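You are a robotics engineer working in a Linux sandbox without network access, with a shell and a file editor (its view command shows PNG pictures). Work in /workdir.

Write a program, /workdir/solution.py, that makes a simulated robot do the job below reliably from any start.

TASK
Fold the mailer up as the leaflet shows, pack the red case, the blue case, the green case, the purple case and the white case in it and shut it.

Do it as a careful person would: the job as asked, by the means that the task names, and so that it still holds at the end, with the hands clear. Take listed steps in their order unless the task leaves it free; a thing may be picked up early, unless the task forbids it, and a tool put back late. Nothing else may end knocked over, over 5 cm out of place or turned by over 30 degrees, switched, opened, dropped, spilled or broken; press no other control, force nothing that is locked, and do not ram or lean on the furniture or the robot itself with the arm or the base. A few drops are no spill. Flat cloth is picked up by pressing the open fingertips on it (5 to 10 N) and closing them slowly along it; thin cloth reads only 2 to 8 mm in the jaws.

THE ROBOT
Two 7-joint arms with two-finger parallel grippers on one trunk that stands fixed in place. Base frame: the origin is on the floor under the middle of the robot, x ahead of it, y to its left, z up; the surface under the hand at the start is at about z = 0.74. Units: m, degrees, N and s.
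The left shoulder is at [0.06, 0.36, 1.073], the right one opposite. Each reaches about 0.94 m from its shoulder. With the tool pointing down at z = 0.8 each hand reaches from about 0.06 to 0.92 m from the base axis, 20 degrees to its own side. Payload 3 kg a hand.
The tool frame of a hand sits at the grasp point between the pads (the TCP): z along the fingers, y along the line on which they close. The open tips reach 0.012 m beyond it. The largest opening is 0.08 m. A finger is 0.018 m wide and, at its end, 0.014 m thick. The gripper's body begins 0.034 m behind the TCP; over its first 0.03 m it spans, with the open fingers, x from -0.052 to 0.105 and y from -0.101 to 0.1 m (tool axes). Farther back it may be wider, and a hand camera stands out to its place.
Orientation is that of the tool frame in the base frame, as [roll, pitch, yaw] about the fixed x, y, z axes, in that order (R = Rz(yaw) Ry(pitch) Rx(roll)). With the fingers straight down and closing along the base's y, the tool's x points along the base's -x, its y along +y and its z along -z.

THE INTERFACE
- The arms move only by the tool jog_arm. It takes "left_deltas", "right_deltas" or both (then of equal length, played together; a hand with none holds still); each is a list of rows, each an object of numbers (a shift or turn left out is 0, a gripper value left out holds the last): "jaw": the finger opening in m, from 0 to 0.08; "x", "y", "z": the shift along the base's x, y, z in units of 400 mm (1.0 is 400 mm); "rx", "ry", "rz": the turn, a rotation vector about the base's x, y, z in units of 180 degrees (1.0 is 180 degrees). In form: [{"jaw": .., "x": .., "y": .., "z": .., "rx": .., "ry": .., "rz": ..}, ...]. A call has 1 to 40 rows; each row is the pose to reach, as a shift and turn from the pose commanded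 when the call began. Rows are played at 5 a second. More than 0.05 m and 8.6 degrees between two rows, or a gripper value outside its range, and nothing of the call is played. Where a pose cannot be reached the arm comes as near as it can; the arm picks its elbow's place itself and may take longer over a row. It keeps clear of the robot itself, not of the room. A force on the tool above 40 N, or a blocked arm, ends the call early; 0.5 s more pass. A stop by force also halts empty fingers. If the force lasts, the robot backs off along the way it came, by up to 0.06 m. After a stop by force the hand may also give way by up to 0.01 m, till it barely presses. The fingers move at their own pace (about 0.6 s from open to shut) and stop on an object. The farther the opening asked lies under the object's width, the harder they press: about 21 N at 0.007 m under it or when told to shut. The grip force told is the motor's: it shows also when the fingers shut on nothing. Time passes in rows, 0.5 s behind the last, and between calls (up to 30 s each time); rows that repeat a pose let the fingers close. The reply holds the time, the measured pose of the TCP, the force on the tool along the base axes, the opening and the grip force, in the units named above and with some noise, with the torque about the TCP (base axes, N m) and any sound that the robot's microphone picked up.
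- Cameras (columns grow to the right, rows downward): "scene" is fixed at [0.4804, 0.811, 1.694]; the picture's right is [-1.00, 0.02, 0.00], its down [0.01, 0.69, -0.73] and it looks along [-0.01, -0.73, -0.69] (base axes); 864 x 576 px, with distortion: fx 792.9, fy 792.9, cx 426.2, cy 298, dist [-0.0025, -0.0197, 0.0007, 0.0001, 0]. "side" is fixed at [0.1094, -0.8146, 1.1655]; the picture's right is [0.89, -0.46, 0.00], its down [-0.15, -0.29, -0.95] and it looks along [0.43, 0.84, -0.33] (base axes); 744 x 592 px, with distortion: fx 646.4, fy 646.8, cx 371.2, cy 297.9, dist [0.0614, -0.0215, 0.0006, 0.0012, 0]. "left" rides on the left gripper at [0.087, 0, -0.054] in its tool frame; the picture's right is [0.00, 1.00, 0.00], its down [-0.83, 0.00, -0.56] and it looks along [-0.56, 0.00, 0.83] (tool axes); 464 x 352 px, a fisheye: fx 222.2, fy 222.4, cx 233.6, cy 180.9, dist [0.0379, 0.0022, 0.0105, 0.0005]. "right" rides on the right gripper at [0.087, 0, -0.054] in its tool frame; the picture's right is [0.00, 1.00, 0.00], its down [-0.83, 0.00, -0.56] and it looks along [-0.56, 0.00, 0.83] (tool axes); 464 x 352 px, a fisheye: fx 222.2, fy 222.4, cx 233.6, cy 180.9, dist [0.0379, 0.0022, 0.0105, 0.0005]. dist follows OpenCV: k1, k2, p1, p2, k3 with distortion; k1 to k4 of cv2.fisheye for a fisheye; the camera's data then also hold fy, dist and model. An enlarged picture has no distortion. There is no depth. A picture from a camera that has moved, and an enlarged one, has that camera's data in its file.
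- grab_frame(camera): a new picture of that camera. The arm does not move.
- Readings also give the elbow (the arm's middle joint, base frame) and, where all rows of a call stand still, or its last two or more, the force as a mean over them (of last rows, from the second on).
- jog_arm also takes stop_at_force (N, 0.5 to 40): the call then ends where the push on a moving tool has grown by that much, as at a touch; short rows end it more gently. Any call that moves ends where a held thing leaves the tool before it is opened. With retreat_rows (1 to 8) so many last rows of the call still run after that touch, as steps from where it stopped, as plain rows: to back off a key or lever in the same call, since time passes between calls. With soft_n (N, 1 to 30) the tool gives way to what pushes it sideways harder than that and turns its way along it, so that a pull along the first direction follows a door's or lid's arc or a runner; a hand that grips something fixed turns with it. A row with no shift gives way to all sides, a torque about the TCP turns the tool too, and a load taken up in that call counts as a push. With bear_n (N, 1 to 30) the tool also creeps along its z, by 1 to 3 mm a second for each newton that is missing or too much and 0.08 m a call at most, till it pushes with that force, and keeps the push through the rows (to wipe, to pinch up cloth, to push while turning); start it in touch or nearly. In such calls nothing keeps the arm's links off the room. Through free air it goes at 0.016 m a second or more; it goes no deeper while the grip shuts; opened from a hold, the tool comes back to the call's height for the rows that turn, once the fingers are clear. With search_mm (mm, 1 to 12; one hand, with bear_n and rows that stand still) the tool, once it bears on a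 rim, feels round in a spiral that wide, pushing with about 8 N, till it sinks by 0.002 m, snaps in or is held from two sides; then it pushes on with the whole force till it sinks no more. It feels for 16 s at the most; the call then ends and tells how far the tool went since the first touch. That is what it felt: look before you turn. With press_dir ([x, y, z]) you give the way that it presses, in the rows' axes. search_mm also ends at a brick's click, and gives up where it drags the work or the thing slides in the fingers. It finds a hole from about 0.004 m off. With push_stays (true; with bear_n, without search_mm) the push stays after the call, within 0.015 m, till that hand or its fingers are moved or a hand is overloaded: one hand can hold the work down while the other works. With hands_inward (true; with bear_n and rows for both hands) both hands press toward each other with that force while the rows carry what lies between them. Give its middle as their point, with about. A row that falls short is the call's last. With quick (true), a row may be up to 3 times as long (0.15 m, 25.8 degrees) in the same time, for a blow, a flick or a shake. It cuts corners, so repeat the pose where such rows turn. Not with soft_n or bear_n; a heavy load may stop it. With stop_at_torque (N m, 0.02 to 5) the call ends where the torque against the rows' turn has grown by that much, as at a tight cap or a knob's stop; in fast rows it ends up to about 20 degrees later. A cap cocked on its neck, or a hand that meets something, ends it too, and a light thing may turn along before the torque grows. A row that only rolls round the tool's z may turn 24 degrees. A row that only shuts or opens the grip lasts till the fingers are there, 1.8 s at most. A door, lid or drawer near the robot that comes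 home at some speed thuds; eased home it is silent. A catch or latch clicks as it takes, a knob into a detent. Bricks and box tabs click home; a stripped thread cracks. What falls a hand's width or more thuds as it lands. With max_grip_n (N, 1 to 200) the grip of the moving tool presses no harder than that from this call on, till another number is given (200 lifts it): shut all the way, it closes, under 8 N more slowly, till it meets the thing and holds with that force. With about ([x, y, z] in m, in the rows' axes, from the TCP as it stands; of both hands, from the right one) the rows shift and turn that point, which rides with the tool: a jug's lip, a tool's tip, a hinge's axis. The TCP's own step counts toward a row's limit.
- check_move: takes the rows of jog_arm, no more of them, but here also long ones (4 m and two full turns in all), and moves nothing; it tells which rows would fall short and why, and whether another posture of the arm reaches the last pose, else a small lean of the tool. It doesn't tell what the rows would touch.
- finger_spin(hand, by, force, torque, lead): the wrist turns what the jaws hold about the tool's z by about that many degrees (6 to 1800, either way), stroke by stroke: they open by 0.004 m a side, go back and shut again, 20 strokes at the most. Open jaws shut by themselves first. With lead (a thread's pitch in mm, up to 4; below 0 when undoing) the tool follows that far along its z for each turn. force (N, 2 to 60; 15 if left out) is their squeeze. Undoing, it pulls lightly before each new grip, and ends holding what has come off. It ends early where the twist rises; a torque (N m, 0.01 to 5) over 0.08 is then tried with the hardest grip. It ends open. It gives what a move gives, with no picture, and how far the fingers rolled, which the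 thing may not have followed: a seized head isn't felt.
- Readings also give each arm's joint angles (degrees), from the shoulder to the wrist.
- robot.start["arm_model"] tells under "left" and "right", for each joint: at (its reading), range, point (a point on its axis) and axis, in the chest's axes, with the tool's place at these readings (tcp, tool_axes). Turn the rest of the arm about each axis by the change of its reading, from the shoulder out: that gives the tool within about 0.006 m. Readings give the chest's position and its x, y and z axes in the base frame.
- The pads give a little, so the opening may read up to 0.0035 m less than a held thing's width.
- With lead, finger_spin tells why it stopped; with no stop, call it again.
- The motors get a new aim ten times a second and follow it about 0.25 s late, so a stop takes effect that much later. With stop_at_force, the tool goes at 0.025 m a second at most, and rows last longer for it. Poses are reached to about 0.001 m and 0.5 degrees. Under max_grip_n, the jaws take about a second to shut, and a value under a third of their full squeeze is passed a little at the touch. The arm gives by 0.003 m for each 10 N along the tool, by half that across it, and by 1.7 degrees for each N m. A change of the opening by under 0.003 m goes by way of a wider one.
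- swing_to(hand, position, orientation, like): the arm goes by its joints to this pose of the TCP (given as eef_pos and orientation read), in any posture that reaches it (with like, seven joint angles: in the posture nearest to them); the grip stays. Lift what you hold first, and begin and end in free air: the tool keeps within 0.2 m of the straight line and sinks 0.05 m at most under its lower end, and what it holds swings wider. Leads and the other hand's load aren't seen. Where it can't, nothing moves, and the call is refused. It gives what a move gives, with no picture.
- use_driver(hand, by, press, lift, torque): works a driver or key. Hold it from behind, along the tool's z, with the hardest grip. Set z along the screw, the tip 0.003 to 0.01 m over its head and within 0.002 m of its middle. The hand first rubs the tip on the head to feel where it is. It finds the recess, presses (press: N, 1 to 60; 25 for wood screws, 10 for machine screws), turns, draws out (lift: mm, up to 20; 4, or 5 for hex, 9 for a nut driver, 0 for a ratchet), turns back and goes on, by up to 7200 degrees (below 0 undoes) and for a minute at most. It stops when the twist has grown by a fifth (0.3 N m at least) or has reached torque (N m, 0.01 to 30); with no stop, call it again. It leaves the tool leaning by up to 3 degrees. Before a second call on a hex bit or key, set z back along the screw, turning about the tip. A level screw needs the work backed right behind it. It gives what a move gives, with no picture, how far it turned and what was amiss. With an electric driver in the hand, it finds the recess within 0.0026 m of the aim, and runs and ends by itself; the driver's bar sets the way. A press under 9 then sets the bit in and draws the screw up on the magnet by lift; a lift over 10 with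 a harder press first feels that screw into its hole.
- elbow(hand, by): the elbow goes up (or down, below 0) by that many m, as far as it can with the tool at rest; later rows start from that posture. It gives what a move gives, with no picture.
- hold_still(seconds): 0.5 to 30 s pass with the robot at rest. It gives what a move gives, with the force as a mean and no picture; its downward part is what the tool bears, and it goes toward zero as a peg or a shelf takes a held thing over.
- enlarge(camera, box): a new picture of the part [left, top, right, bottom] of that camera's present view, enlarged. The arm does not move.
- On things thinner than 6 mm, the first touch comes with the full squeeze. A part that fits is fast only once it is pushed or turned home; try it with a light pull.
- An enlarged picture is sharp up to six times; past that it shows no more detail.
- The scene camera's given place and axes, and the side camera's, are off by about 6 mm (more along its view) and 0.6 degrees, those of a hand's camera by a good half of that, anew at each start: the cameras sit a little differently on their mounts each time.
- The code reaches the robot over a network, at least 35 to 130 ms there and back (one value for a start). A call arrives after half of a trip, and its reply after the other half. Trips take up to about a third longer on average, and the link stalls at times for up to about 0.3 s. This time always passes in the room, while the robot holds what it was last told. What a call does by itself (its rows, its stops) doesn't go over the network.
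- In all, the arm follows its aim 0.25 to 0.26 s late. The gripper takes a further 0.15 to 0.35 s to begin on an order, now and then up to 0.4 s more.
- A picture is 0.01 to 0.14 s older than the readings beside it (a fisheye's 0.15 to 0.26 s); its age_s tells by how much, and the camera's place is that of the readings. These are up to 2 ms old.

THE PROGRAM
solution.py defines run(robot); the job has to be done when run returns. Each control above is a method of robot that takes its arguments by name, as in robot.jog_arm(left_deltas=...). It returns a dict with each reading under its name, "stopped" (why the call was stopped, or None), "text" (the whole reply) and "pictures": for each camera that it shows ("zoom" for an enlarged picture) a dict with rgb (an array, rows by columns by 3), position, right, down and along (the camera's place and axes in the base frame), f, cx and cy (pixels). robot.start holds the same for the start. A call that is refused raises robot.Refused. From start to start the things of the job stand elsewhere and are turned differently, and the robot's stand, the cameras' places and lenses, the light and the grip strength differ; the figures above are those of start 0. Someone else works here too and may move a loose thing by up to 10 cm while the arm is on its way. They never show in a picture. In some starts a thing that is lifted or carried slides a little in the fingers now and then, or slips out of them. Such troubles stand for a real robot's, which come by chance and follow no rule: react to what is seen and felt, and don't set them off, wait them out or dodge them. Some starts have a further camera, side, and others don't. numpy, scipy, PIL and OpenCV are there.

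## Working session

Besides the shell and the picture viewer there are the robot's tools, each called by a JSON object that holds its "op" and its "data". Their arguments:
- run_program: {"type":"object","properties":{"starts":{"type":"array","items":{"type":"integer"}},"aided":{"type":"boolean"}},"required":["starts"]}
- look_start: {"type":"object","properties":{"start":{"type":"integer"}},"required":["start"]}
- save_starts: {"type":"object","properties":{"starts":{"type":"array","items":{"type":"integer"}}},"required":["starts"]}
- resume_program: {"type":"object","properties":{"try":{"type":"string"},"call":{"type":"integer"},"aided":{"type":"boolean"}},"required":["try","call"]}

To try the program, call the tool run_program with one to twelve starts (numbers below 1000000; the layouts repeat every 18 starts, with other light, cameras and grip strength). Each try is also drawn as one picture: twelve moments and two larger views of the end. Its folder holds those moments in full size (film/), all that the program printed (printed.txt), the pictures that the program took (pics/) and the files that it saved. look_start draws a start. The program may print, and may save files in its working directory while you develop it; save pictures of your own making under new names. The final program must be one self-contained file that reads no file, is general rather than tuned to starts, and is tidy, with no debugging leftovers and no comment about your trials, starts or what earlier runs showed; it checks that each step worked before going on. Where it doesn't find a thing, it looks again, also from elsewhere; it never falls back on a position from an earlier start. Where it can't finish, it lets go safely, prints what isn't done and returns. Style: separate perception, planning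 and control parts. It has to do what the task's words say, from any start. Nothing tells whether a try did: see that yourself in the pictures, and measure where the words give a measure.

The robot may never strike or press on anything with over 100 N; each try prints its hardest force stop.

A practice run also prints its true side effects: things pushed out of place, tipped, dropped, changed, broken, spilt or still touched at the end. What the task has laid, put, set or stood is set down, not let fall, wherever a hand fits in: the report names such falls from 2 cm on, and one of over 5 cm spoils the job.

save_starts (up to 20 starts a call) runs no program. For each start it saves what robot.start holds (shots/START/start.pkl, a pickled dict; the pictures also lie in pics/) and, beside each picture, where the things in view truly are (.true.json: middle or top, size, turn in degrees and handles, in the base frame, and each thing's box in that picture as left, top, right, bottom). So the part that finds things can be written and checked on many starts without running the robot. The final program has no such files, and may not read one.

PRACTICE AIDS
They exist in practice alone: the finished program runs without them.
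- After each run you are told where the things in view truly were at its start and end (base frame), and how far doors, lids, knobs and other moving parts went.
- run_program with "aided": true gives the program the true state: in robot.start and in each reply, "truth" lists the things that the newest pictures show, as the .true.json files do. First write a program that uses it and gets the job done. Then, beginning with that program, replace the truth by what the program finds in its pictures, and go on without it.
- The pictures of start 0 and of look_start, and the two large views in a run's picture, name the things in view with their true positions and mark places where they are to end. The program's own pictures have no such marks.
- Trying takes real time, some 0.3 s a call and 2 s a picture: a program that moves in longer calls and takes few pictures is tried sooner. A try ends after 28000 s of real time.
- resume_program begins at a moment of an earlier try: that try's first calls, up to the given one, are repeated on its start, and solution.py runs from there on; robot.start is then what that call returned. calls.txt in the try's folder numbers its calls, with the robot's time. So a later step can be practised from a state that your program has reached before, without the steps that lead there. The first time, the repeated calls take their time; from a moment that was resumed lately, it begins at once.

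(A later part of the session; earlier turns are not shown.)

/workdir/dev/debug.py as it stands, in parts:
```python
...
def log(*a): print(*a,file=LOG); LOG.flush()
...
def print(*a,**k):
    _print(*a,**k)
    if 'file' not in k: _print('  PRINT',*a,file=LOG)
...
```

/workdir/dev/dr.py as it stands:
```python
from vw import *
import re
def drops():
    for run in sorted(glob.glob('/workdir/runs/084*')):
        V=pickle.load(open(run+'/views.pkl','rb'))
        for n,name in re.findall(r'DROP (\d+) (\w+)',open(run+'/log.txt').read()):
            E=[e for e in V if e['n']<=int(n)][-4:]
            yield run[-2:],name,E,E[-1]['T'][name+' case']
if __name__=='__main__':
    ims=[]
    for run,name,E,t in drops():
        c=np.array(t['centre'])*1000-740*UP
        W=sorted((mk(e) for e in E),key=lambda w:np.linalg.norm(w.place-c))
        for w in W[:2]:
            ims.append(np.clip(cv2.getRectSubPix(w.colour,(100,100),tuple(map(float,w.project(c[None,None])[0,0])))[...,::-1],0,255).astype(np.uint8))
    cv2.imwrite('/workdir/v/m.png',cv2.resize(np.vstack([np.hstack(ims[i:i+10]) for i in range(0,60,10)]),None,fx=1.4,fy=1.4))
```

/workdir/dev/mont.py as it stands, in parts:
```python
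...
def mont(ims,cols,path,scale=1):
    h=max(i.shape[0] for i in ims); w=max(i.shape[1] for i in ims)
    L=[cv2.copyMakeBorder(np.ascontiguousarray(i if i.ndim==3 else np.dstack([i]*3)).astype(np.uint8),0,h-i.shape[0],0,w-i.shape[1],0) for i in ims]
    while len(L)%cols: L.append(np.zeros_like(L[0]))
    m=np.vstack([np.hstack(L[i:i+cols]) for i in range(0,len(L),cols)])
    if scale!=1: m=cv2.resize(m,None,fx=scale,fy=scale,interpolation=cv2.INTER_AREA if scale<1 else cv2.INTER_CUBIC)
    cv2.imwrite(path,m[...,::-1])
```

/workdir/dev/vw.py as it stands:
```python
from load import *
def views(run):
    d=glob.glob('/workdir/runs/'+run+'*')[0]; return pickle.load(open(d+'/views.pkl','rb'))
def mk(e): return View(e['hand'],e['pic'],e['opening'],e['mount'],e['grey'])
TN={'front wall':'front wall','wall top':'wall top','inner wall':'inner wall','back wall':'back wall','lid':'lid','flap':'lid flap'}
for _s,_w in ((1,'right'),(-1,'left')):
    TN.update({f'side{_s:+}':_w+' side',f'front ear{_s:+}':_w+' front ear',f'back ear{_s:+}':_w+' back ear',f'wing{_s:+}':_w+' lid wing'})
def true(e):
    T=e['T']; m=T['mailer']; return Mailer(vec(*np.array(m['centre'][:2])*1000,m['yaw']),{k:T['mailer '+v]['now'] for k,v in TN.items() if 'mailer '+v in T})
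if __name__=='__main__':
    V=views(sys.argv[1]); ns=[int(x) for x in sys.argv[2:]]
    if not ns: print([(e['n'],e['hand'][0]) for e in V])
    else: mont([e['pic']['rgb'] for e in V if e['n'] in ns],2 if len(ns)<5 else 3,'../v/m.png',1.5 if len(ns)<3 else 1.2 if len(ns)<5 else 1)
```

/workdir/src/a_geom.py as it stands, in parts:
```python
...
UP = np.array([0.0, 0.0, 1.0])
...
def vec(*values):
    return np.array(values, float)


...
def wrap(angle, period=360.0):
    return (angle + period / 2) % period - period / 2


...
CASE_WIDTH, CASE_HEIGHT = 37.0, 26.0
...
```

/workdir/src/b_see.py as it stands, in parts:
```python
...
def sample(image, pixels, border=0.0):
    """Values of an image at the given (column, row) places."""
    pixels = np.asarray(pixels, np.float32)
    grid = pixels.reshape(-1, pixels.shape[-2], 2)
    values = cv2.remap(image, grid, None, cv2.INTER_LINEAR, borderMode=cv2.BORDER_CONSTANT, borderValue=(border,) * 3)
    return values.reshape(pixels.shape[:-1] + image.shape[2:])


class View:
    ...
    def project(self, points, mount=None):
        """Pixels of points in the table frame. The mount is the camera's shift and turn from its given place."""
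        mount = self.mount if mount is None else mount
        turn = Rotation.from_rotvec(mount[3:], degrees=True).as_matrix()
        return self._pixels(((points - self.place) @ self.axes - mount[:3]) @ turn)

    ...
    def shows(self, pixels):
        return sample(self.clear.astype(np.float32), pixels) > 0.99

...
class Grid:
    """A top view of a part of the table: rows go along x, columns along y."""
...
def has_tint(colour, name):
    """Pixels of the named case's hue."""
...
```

View /workdir/v/m.png

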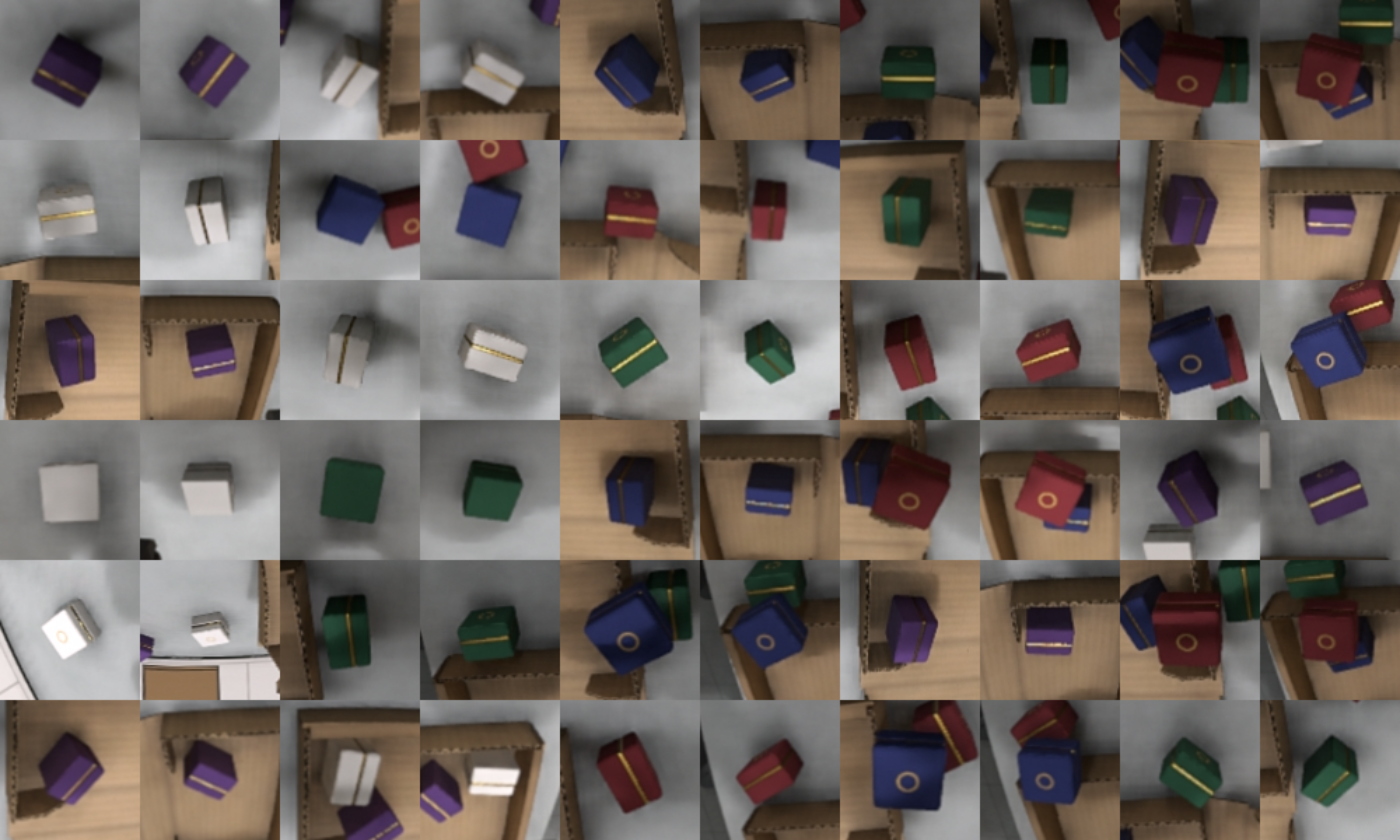

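```bash
cd /workdir/dev && cat > blk.py <<'EOF'
from dr import *
import time
CORNERS = np.array(list(itertools.product((-1, 1), repeat=3)))
EDGES = np.array([pair for pair in itertools.combinations(range(8), 2) if abs(CORNERS[pair[0]] - CORNERS[pair[1]]).sum() == 2])
HALF_CASE = vec(CASE_WIDTH, CASE_WIDTH, CASE_HEIGHT) / 2

def block_frames(trials):
    axes = Rotation.from_euler('ZY', trials[:, 3:], degrees=True).as_matrix()
    return axes, trials[:, :3] + UP * (abs(axes[:, 2]) @ HALF_CASE)[:, None]

def block_score(views, name, trials, blur):
    axes, centres = block_frames(trials)
    corners = centres[:, None] + CORNERS * HALF_CASE @ axes.transpose(0, 2, 1)
    total, weight = 0, 1e-9
    for view in views:
        eye = np.einsum('nij,ni->nj', axes, view.place - centres)
        visible = (CORNERS[EDGES].mean(1) * eye[:, None] > HALF_CASE).any(2)
        pixels = view.project(corners).astype(np.float32)
        middle = pixels.mean(1)[:, None]
        start, along = pixels[:, EDGES[:, 0]], pixels[:, EDGES[:, 1]] - pixels[:, EDGES[:, 0]]
        length = np.linalg.norm(along, axis=2)
        normal = along[..., ::-1] * np.float32((1, -1)) / (length[..., None] + 1e-6)
        shade = np.log(cv2.GaussianBlur(view.colour, (0, 0), blur) + 10)
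        tint = has_tint(view.colour, name).astype(np.float32)
        steps, inside = 0, 0
        for share in 0.2, 0.4, 0.6, 0.8:
            points = start + share * along
            steps = steps + sample(shade, points + blur * normal) - sample(shade, points - blur * normal)
            inside = inside + sample(tint, 0.7 * points + 0.3 * middle) / 4
        contrast = np.linalg.norm(steps, axis=2) / 4
        counts = length * visible * view.shows(start + along / 2)
        total = total + (counts * inside * contrast / (contrast + C0)).sum(1)
        weight = weight + counts.sum(1)
    return total / (weight + W0) - 0.002 * np.minimum(trials[:, 2], 20)
C0,W0=0.15,150
def fit_block(views, name, centre, reach):
    places = Grid(centre - reach, centre + reach, 7).points.reshape(-1, 2)
    shapes = [(yaw, tilt) for tilt in (0, 90) for yaw in range(0, 90 + tilt, 15)]
    rounds = [np.hstack([places, np.tile((1, *shape), (len(places), 1))]) for shape in shapes]
    scores = np.concatenate([block_score(views, name, trials, 2.5) for trials in rounds])
    trials = np.concatenate(rounds)
    random = np.random.default_rng(0)
    for spread in np.geomspace(1, 0.1, 12):
        best = trials[np.argsort(-scores)[:int(300 * spread ** 2) + 5]]
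        trials = random.choice(best, 3000)
        trials += random.normal(0, spread * vec(5, 5, 12, 10, 25), trials.shape) * (random.random(trials.shape) < 0.6)
        trials[:, 2] = np.clip(trials[:, 2], 0, 40)
        scores = block_score(views, name, trials, 0.9 + 1.5 * spread)
    return trials[scores.argmax()], scores.max()
if __name__=='__main__':
    ims=[]
    for run,name,E,t in drops():
        c=np.array(t['centre'])*1000-740*UP; W=[mk(e) for e in E]; t0=time.time()
        h,s=fit_block(W,name,c[:2]+(40,-30),150); ax,ce=block_frames(h[None])
        print(run,name,t['tilt'],'err',(ce[0]-c).round(),'bottom %.0f tilt %.0f yawerr %.0f score %.2f  %.1fs'%(h[2],wrap(h[4],180),wrap(h[3]-t['yaw'],90),s,time.time()-t0))
EOF
python3 blk.py
```

```text
64 purple 90 err [-1.  0.  1.] bottom 0 tilt 90 yawerr -3 score 0.45  4.1s
64 white 90 err [-94.  96.  10.] bottom 10 tilt -20 yawerr -30 score 0.36  5.2s
64 blue 90 err [-1. -1.  0.] bottom 3 tilt 89 yawerr 22 score 0.46  2.7s
64 green 90 err [-0.  0.  1.] bottom 0 tilt -89 yawerr 4 score 0.43  2.7s
64 red 5 err [ 0. -2. -2.] bottom 35 tilt 8 yawerr 0 score 0.52  3.0s
65 white 90 err [-131. -130.    4.] bottom 0 tilt -69 yawerr 40 score 0.37  5.3s
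65 blue 180 err [-0. -1.  0.] bottom 0 tilt -1 yawerr -2 score 0.54  3.1s
65 red 90 err [ 1. -1.  1.] bottom 0 tilt -88 yawerr -2 score 0.49  3.2s
65 green 90 err [ 1. -2.  2.] bottom 3 tilt -83 yawerr 5 score 0.40  3.2s
65 purple 90 err [-0.  0.  9.] bottom 8 tilt 66 yawerr 12 score 0.32  3.3s
66 purple 90 err [-1. -1.  2.] bottom 4 tilt 86 yawerr 25 score 0.38  3.1s
66 white 90 err [-0.  0.  1.] bottom 0 tilt 88 yawerr 27 score 0.43  5.4s
66 green 90 err [ 0. -1.  2.] bottom 0 tilt -86 yawerr -3 score 0.54  3.1s
66 red 90 err [1. 0. 1.] bottom 0 tilt -89 yawerr -4 score 0.50  3.3s
66 blue 2 err [-1.  1.  1.] bottom 38 tilt 3 yawerr -1 score 0.51  3.1s
68 white 180 err [-1.  1.  1.] bottom 0 tilt -4 yawerr 1 score 0.50  5.4s
68 green 180 err [1. 2. 0.] bottom 0 tilt -0 yawerr 2 score 0.56  3.8s
68 blue 90 err [ 1. -1.  2.] bottom 2 tilt -79 yawerr 2 score 0.36  3.1s
68 red 3 err [-0.  0. -2.] bottom 35 tilt 4 yawerr -0 score 0.54  3.0s
68 purple 90 err [-1. -0.  1.] bottom 0 tilt -88 yawerr -4 score 0.46  2.9s
69 white 0 err [-3. -0.  0.] bottom 0 tilt -0 yawerr 3 score 0.43  4.9s
69 green 90 err [ 0. -1.  1.] bottom 0 tilt -90 yawerr -3 score 0.43  2.8s
69 blue 3 err [-0. -0. -2.] bottom 36 tilt 2 yawerr 1 score 0.52  3.0s
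69 purple 90 err [-0. -0.  1.] bottom 2 tilt 87 yawerr -6 score 0.42  3.4s
69 red 3 err [-0. -1. -3.] bottom 34 tilt 5 yawerr -1 score 0.54  4.3s
71 purple 90 err [4. 3. 7.] bottom 5 tilt 51 yawerr -24 score 0.31  4.2s
71 white 90 err [-68.  86.   2.] bottom 6 tilt -16 yawerr -41 score 0.37  4.8s
71 red 90 err [0. 1. 1.] bottom 0 tilt -89 yawerr -15 score 0.49  2.7s
71 blue 2 err [-1. -2. -2.] bottom 33 tilt 10 yawerr -5 score 0.52  3.5s
71 green 90 err [0. 1. 1.] bottom 0 tilt 88 yawerr 10 score 0.41  3.1s
```

```bash
cd /workdir/dev && cat > blk2.py <<'EOF'
from blk import *
ims=[]
for run,name,E,t in drops():
    if name!='white': continue
    c=np.array(t['centre'])*1000-740*UP; W=[mk(e) for e in E]
    h,s=fit_block(W,name,c[:2]+(40,-30),150); h2,s2=fit_block(W,name,c[:2],10); print(run,s,s2,h2)
    for w in W:
        px=w.project(c[None,None]+(0,0,8))
        ring=w.project((c*(1,1,0)+np.array([(50*np.cos(a),50*np.sin(a),0) for a in np.arange(0,6.2,.5)]))[None])
        print('   ',np.median(cv2.getRectSubPix(w.brown,(9,9),tuple(map(float,px[0,0])))).round(2),sample(w.brown,ring)[0].round(2))
    if run in('64','65','71'):
      for w in W[:3]:
        im=cv2.resize(w.picture['rgb'],None,fx=2,fy=2)
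        for hh,col in (h,(255,0,0)),(h2,(0,255,0)):
            ax,ce=block_frames(hh[None]); p=w.project(ce[0]+CORNERS*HALF_CASE@ax[0].T)*2
            for a,b in EDGES: cv2.line(im,tuple(map(int,p[a])),tuple(map(int,p[b])),col,1)
        ims.append(im)
mont(ims,3,'../v/m.png',0.55)
EOF
python3 blk2.py
```

```text
64 0.35759820268490117 0.3542941427230835 [ 509.5  -136.8    26.29   62.74   75.11]
    0.35 [0.01 0.4  0.35 0.38 0.36 0.36 0.45 0.5  0.38 0.09 0.33 0.39 0.05]
    0.18 [-0.01 -0.    0.52  0.34  0.47  0.45 -0.    0.   -0.03 -0.01 -0.   -0.   -0.  ]
    0.06 [0.44 0.37 0.37 0.36 0.35 0.35 0.41 0.42 0.08 0.02 0.05 0.33 0.47]
    0.1 [ 0.01  0.04  0.37  0.37  0.38  0.33 -0.01 -0.    0.03 -0.02 -0.01 -0.01 -0.01]
65 0.3744125962257385 0.3545217514038086 [498.05 -92.79   0.    99.92  89.98]
    0.17 [ 0.    0.14  0.33  0.33  0.35  0.51  0.54  0.18  0.01  0.17  0.14  0.   -0.  ]
    0.2 [ 0.    0.   -0.01  0.36  0.02 -0.   -0.01 -0.01 -0.   -0.01 -0.   -0.02 -0.  ]
    0.16 [ 0.07  0.36  0.42  0.31  0.41  0.52  0.46  0.02 -0.   -0.    0.06  0.16 -0.  ]
    0.04 [ 0.02 -0.01 -0.01  0.38  0.14 -0.    0.02  0.01 -0.01 -0.01 -0.01 -0.01  0.02]
66 0.4328189194202423 0.43259796500205994 [490.82 -66.73   0.    76.01  87.84]
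    0.12 [ 0.04  0.56  0.55 -0.2   0.01  0.48  0.11  0.02  0.02  0.12  0.1   0.02  0.03]
    0.18 [ 0.01  0.01 -0.01 -0.    0.   -0.    0.    0.   -0.   -0.   -0.01 -0.    0.  ]
    0.12 [-0.    0.26  0.49  0.47  0.42  0.02  0.01  0.01  0.    0.    0.1   0.12  0.01]
    0.08 [-0.01 -0.   -0.    0.02  0.   -0.    0.   -0.    0.    0.   -0.   -0.01 -0.01]
68 0.4953754246234894 0.4954816997051239 [ 507.74 -280.16    0.     92.58   -3.79]
    0.06 [0.04 0.04 0.02 0.01 0.58 0.56 0.04 0.03 0.02 0.06 0.05 0.03 0.04]
    0.05 [0.02 0.03 0.03 0.02 0.03 0.01 0.01 0.   0.02 0.02 0.01 0.01 0.01]
    0.05 [-0.   -0.    0.    0.5   0.62  0.17  0.03  0.03  0.03  0.02  0.04  0.04 -0.  ]
    0.04 [-0.   -0.01 -0.    0.    0.01  0.02  0.01  0.01  0.02  0.01  0.   -0.   -0.01]
69 0.4278925359249115 0.43358680605888367 [678.58 -71.03   0.    18.77  -0.39]
    -0.02 [-0.01 -0.01  0.4   0.12  0.08  0.01  0.11  0.29  0.19  0.   -0.01 -0.    0.02]
    0.05 [-0.   -0.   -0.02 -0.01 -0.01 -0.01 -0.01 -0.01 -0.01 -0.   -0.   -0.01 -0.02]
    0.29 [0.08 0.13 0.13 0.08 0.04 0.34 0.35 0.47 0.52 0.52 0.49 0.32 0.04]
    0.04 [ 0.08  0.05 -0.01 -0.01 -0.02 -0.01 -0.01 -0.01 -0.01 -0.   -0.01 -0.01  0.02]
71 0.3674775012423402 0.39057922836850095 [483.35 -59.47   5.65  85.25  61.22]
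    0.16 [ 0.27  0.03  0.38  0.36  0.37  0.56  0.55  0.54  0.42  0.08  0.42 -0.19 -0.02]
    0.04 [ 0.34  0.05 -0.01  0.36  0.13  0.49  0.41  0.32 -0.02 -0.02 -0.01 -0.02  0.43]
    0.09 [ 0.07  0.33  0.38  0.4   0.41  0.02 -0.01 -0.01  0.26  0.53  0.06  0.12  0.03]
    0.05 [ 0.34  0.07  0.38  0.4   0.42 -0.   -0.02 -0.02 -0.01 -0.01  0.01 -0.01  0.38]
```

View /workdir/v/m.png

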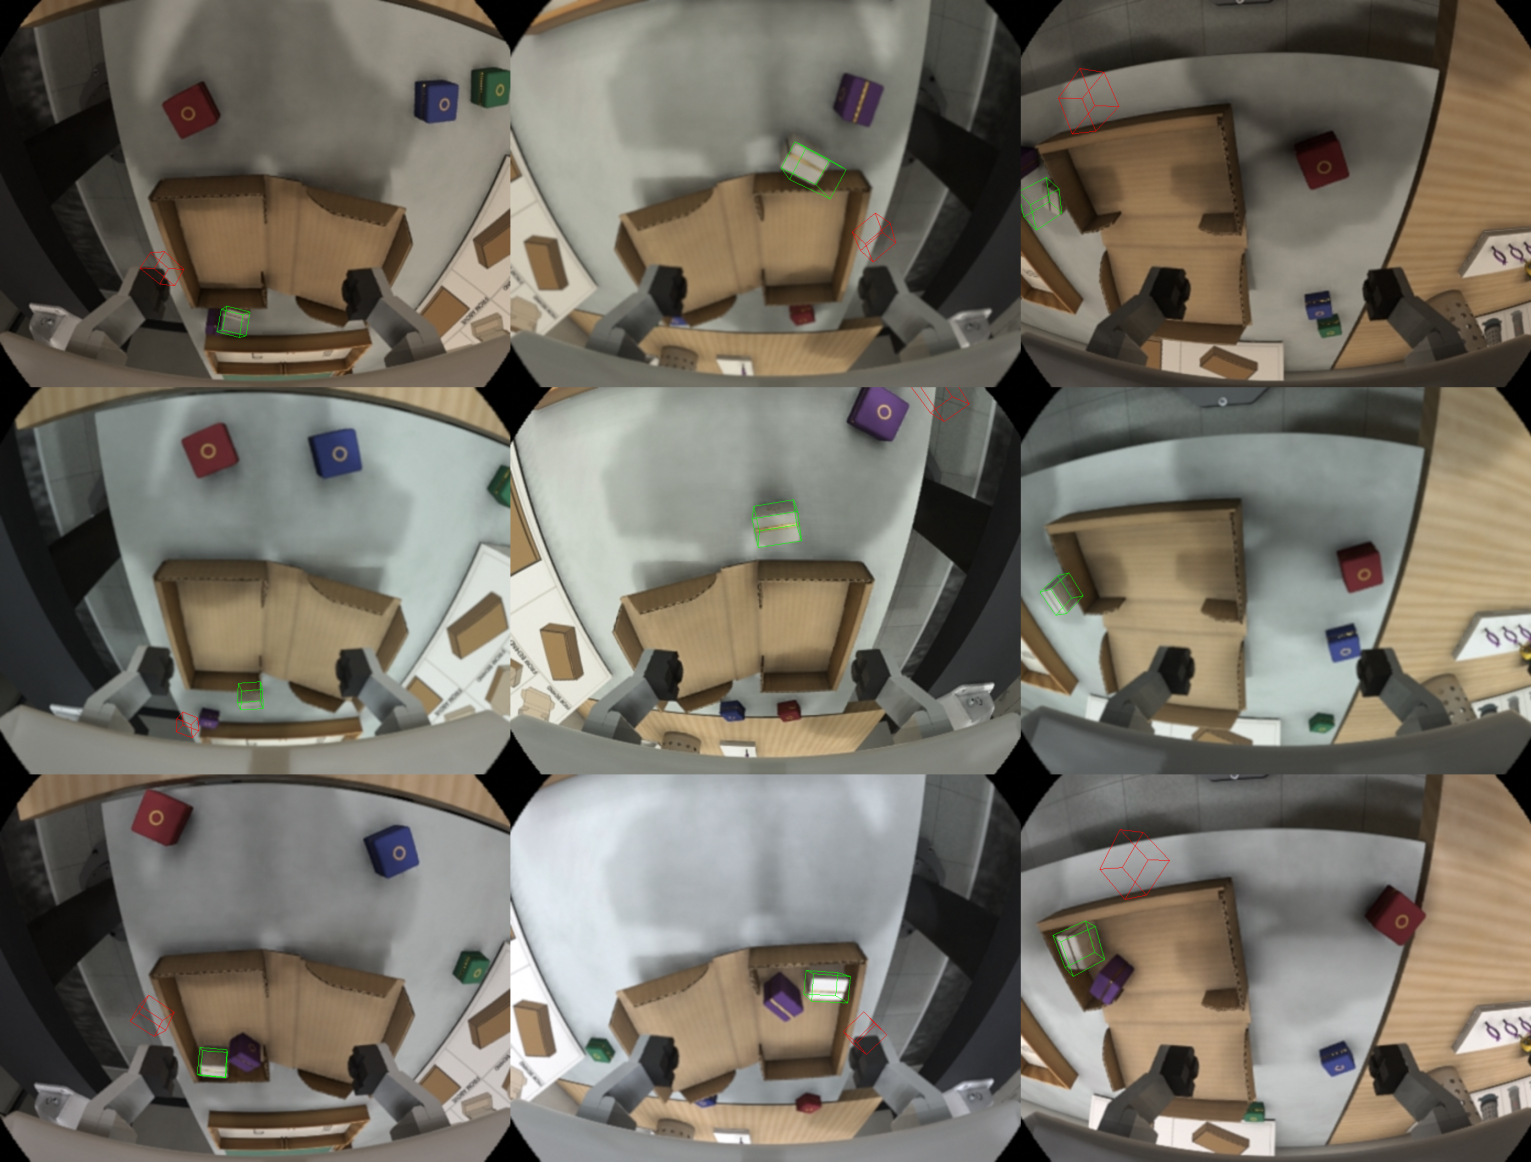

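```bash
cd /workdir && wc -l src/* && cat mk && cat dev/blk.py
```

```text
  158 src/a_geom.py
  428 src/b_see.py
  392 src/c_plan.py
  561 src/d_ctrl.py
  374 src/e_job.py
 1913 total
#!/usr/bin/env python3
"""mk final | mk dev [last] | mk dev last run first [extra.py]"""
import sys,glob,pickle,zlib,base64
src=''.join(open(f).read() for f in sorted(glob.glob('/workdir/src/[a-e]_*.py')))
a=sys.argv[1:]; extra=''.join(open(x).read() for x in a if x.endswith('.py')); a=[x for x in a if not x.endswith('.py')]
if a[0]=='dev':
    last=int(a[1]) if len(a)>1 else 8; first=0; st=None
    if len(a)>2:
        d=glob.glob('/workdir/runs/'+a[2]+'*')[0]; first=int(a[3]); S=pickle.load(open(d+'/states.pkl','rb'))[first]
        st=base64.b64encode(zlib.compress(pickle.dumps(S))).decode(); print('resume',d,'call',S['n'])
    src+=open('/workdir/dev/debug.py').read()+f'FIRST,LAST,STATE={first},{last},{st!r}\n'+extra
compile(src,'solution.py','exec'); open('/workdir/solution.py','w').write(src)
from dr import *
import time
CORNERS = np.array(list(itertools.product((-1, 1), repeat=3)))
EDGES = np.array([pair for pair in itertools.combinations(range(8), 2) if abs(CORNERS[pair[0]] - CORNERS[pair[1]]).sum() == 2])
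HALF_CASE = vec(CASE_WIDTH, CASE_WIDTH, CASE_HEIGHT) / 2

def block_frames(trials):
    axes = Rotation.from_euler('ZY', trials[:, 3:], degrees=True).as_matrix()
    return axes, trials[:, :3] + UP * (abs(axes[:, 2]) @ HALF_CASE)[:, None]

def block_score(views, name, trials, blur):
    axes, centres = block_frames(trials)
    corners = centres[:, None] + CORNERS * HALF_CASE @ axes.transpose(0, 2, 1)
    total, weight = 0, 1e-9
    for view in views:
        eye = np.einsum('nij,ni->nj', axes, view.place - centres)
        visible = (CORNERS[EDGES].mean(1) * eye[:, None] > HALF_CASE).any(2)
        pixels = view.project(corners).astype(np.float32)
        middle = pixels.mean(1)[:, None]
        start, along = pixels[:, EDGES[:, 0]], pixels[:, EDGES[:, 1]] - pixels[:, EDGES[:, 0]]
        length = np.linalg.norm(along, axis=2)
        normal = along[..., ::-1] * np.float32((1, -1)) / (length[..., None] + 1e-6)
        shade = np.log(cv2.GaussianBlur(view.colour, (0, 0), blur) + 10)
        tint = has_tint(view.colour, name).astype(np.float32)
        steps, inside = 0, 0
        for share in 0.2, 0.4, 0.6, 0.8:
            points = start + share * along
            steps = steps + sample(shade, points + blur * normal) - sample(shade, points - blur * normal)
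            inside = inside + sample(tint, 0.7 * points + 0.3 * middle) / 4
        contrast = np.linalg.norm(steps, axis=2) / 4
        counts = length * visible * view.shows(start + along / 2)
        total = total + (counts * inside * contrast / (contrast + C0)).sum(1)
        weight = weight + counts.sum(1)
    return total / (weight + W0) - 0.002 * np.minimum(trials[:, 2], 20)
C0,W0=0.15,150
def fit_block(views, name, centre, reach):
    places = Grid(centre - reach, centre + reach, 7).points.reshape(-1, 2)
    shapes = [(yaw, tilt) for tilt in (0, 90) for yaw in range(0, 90 + tilt, 15)]
    rounds = [np.hstack([places, np.tile((1, *shape), (len(places), 1))]) for shape in shapes]
    scores = np.concatenate([block_score(views, name, trials, 2.5) for trials in rounds])
    trials = np.concatenate(rounds)
    random = np.random.default_rng(0)
    for spread in np.geomspace(1, 0.1, 12):
        best = trials[np.argsort(-scores)[:int(300 * spread ** 2) + 5]]
        trials = random.choice(best, 3000)
        trials += random.normal(0, spread * vec(5, 5, 12, 10, 25), trials.shape) * (random.random(trials.shape) < 0.6)
        trials[:, 2] = np.clip(trials[:, 2], 0, 40)
        scores = block_score(views, name, trials, 0.9 + 1.5 * spread)
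    return trials[scores.argmax()], scores.max()
if __name__=='__main__':
    ims=[]
    for run,name,E,t in drops():
        c=np.array(t['centre'])*1000-740*UP; W=[mk(e) for e in E]; t0=time.time()
        h,s=fit_block(W,name,c[:2]+(40,-30),150); ax,ce=block_frames(h[None])
        print(run,name,t['tilt'],'err',(ce[0]-c).round(),'bottom %.0f tilt %.0f yawerr %.0f score %.2f  %.1fs'%(h[2],wrap(h[4],180),wrap(h[3]-t['yaw'],90),s,time.time()-t0))
```

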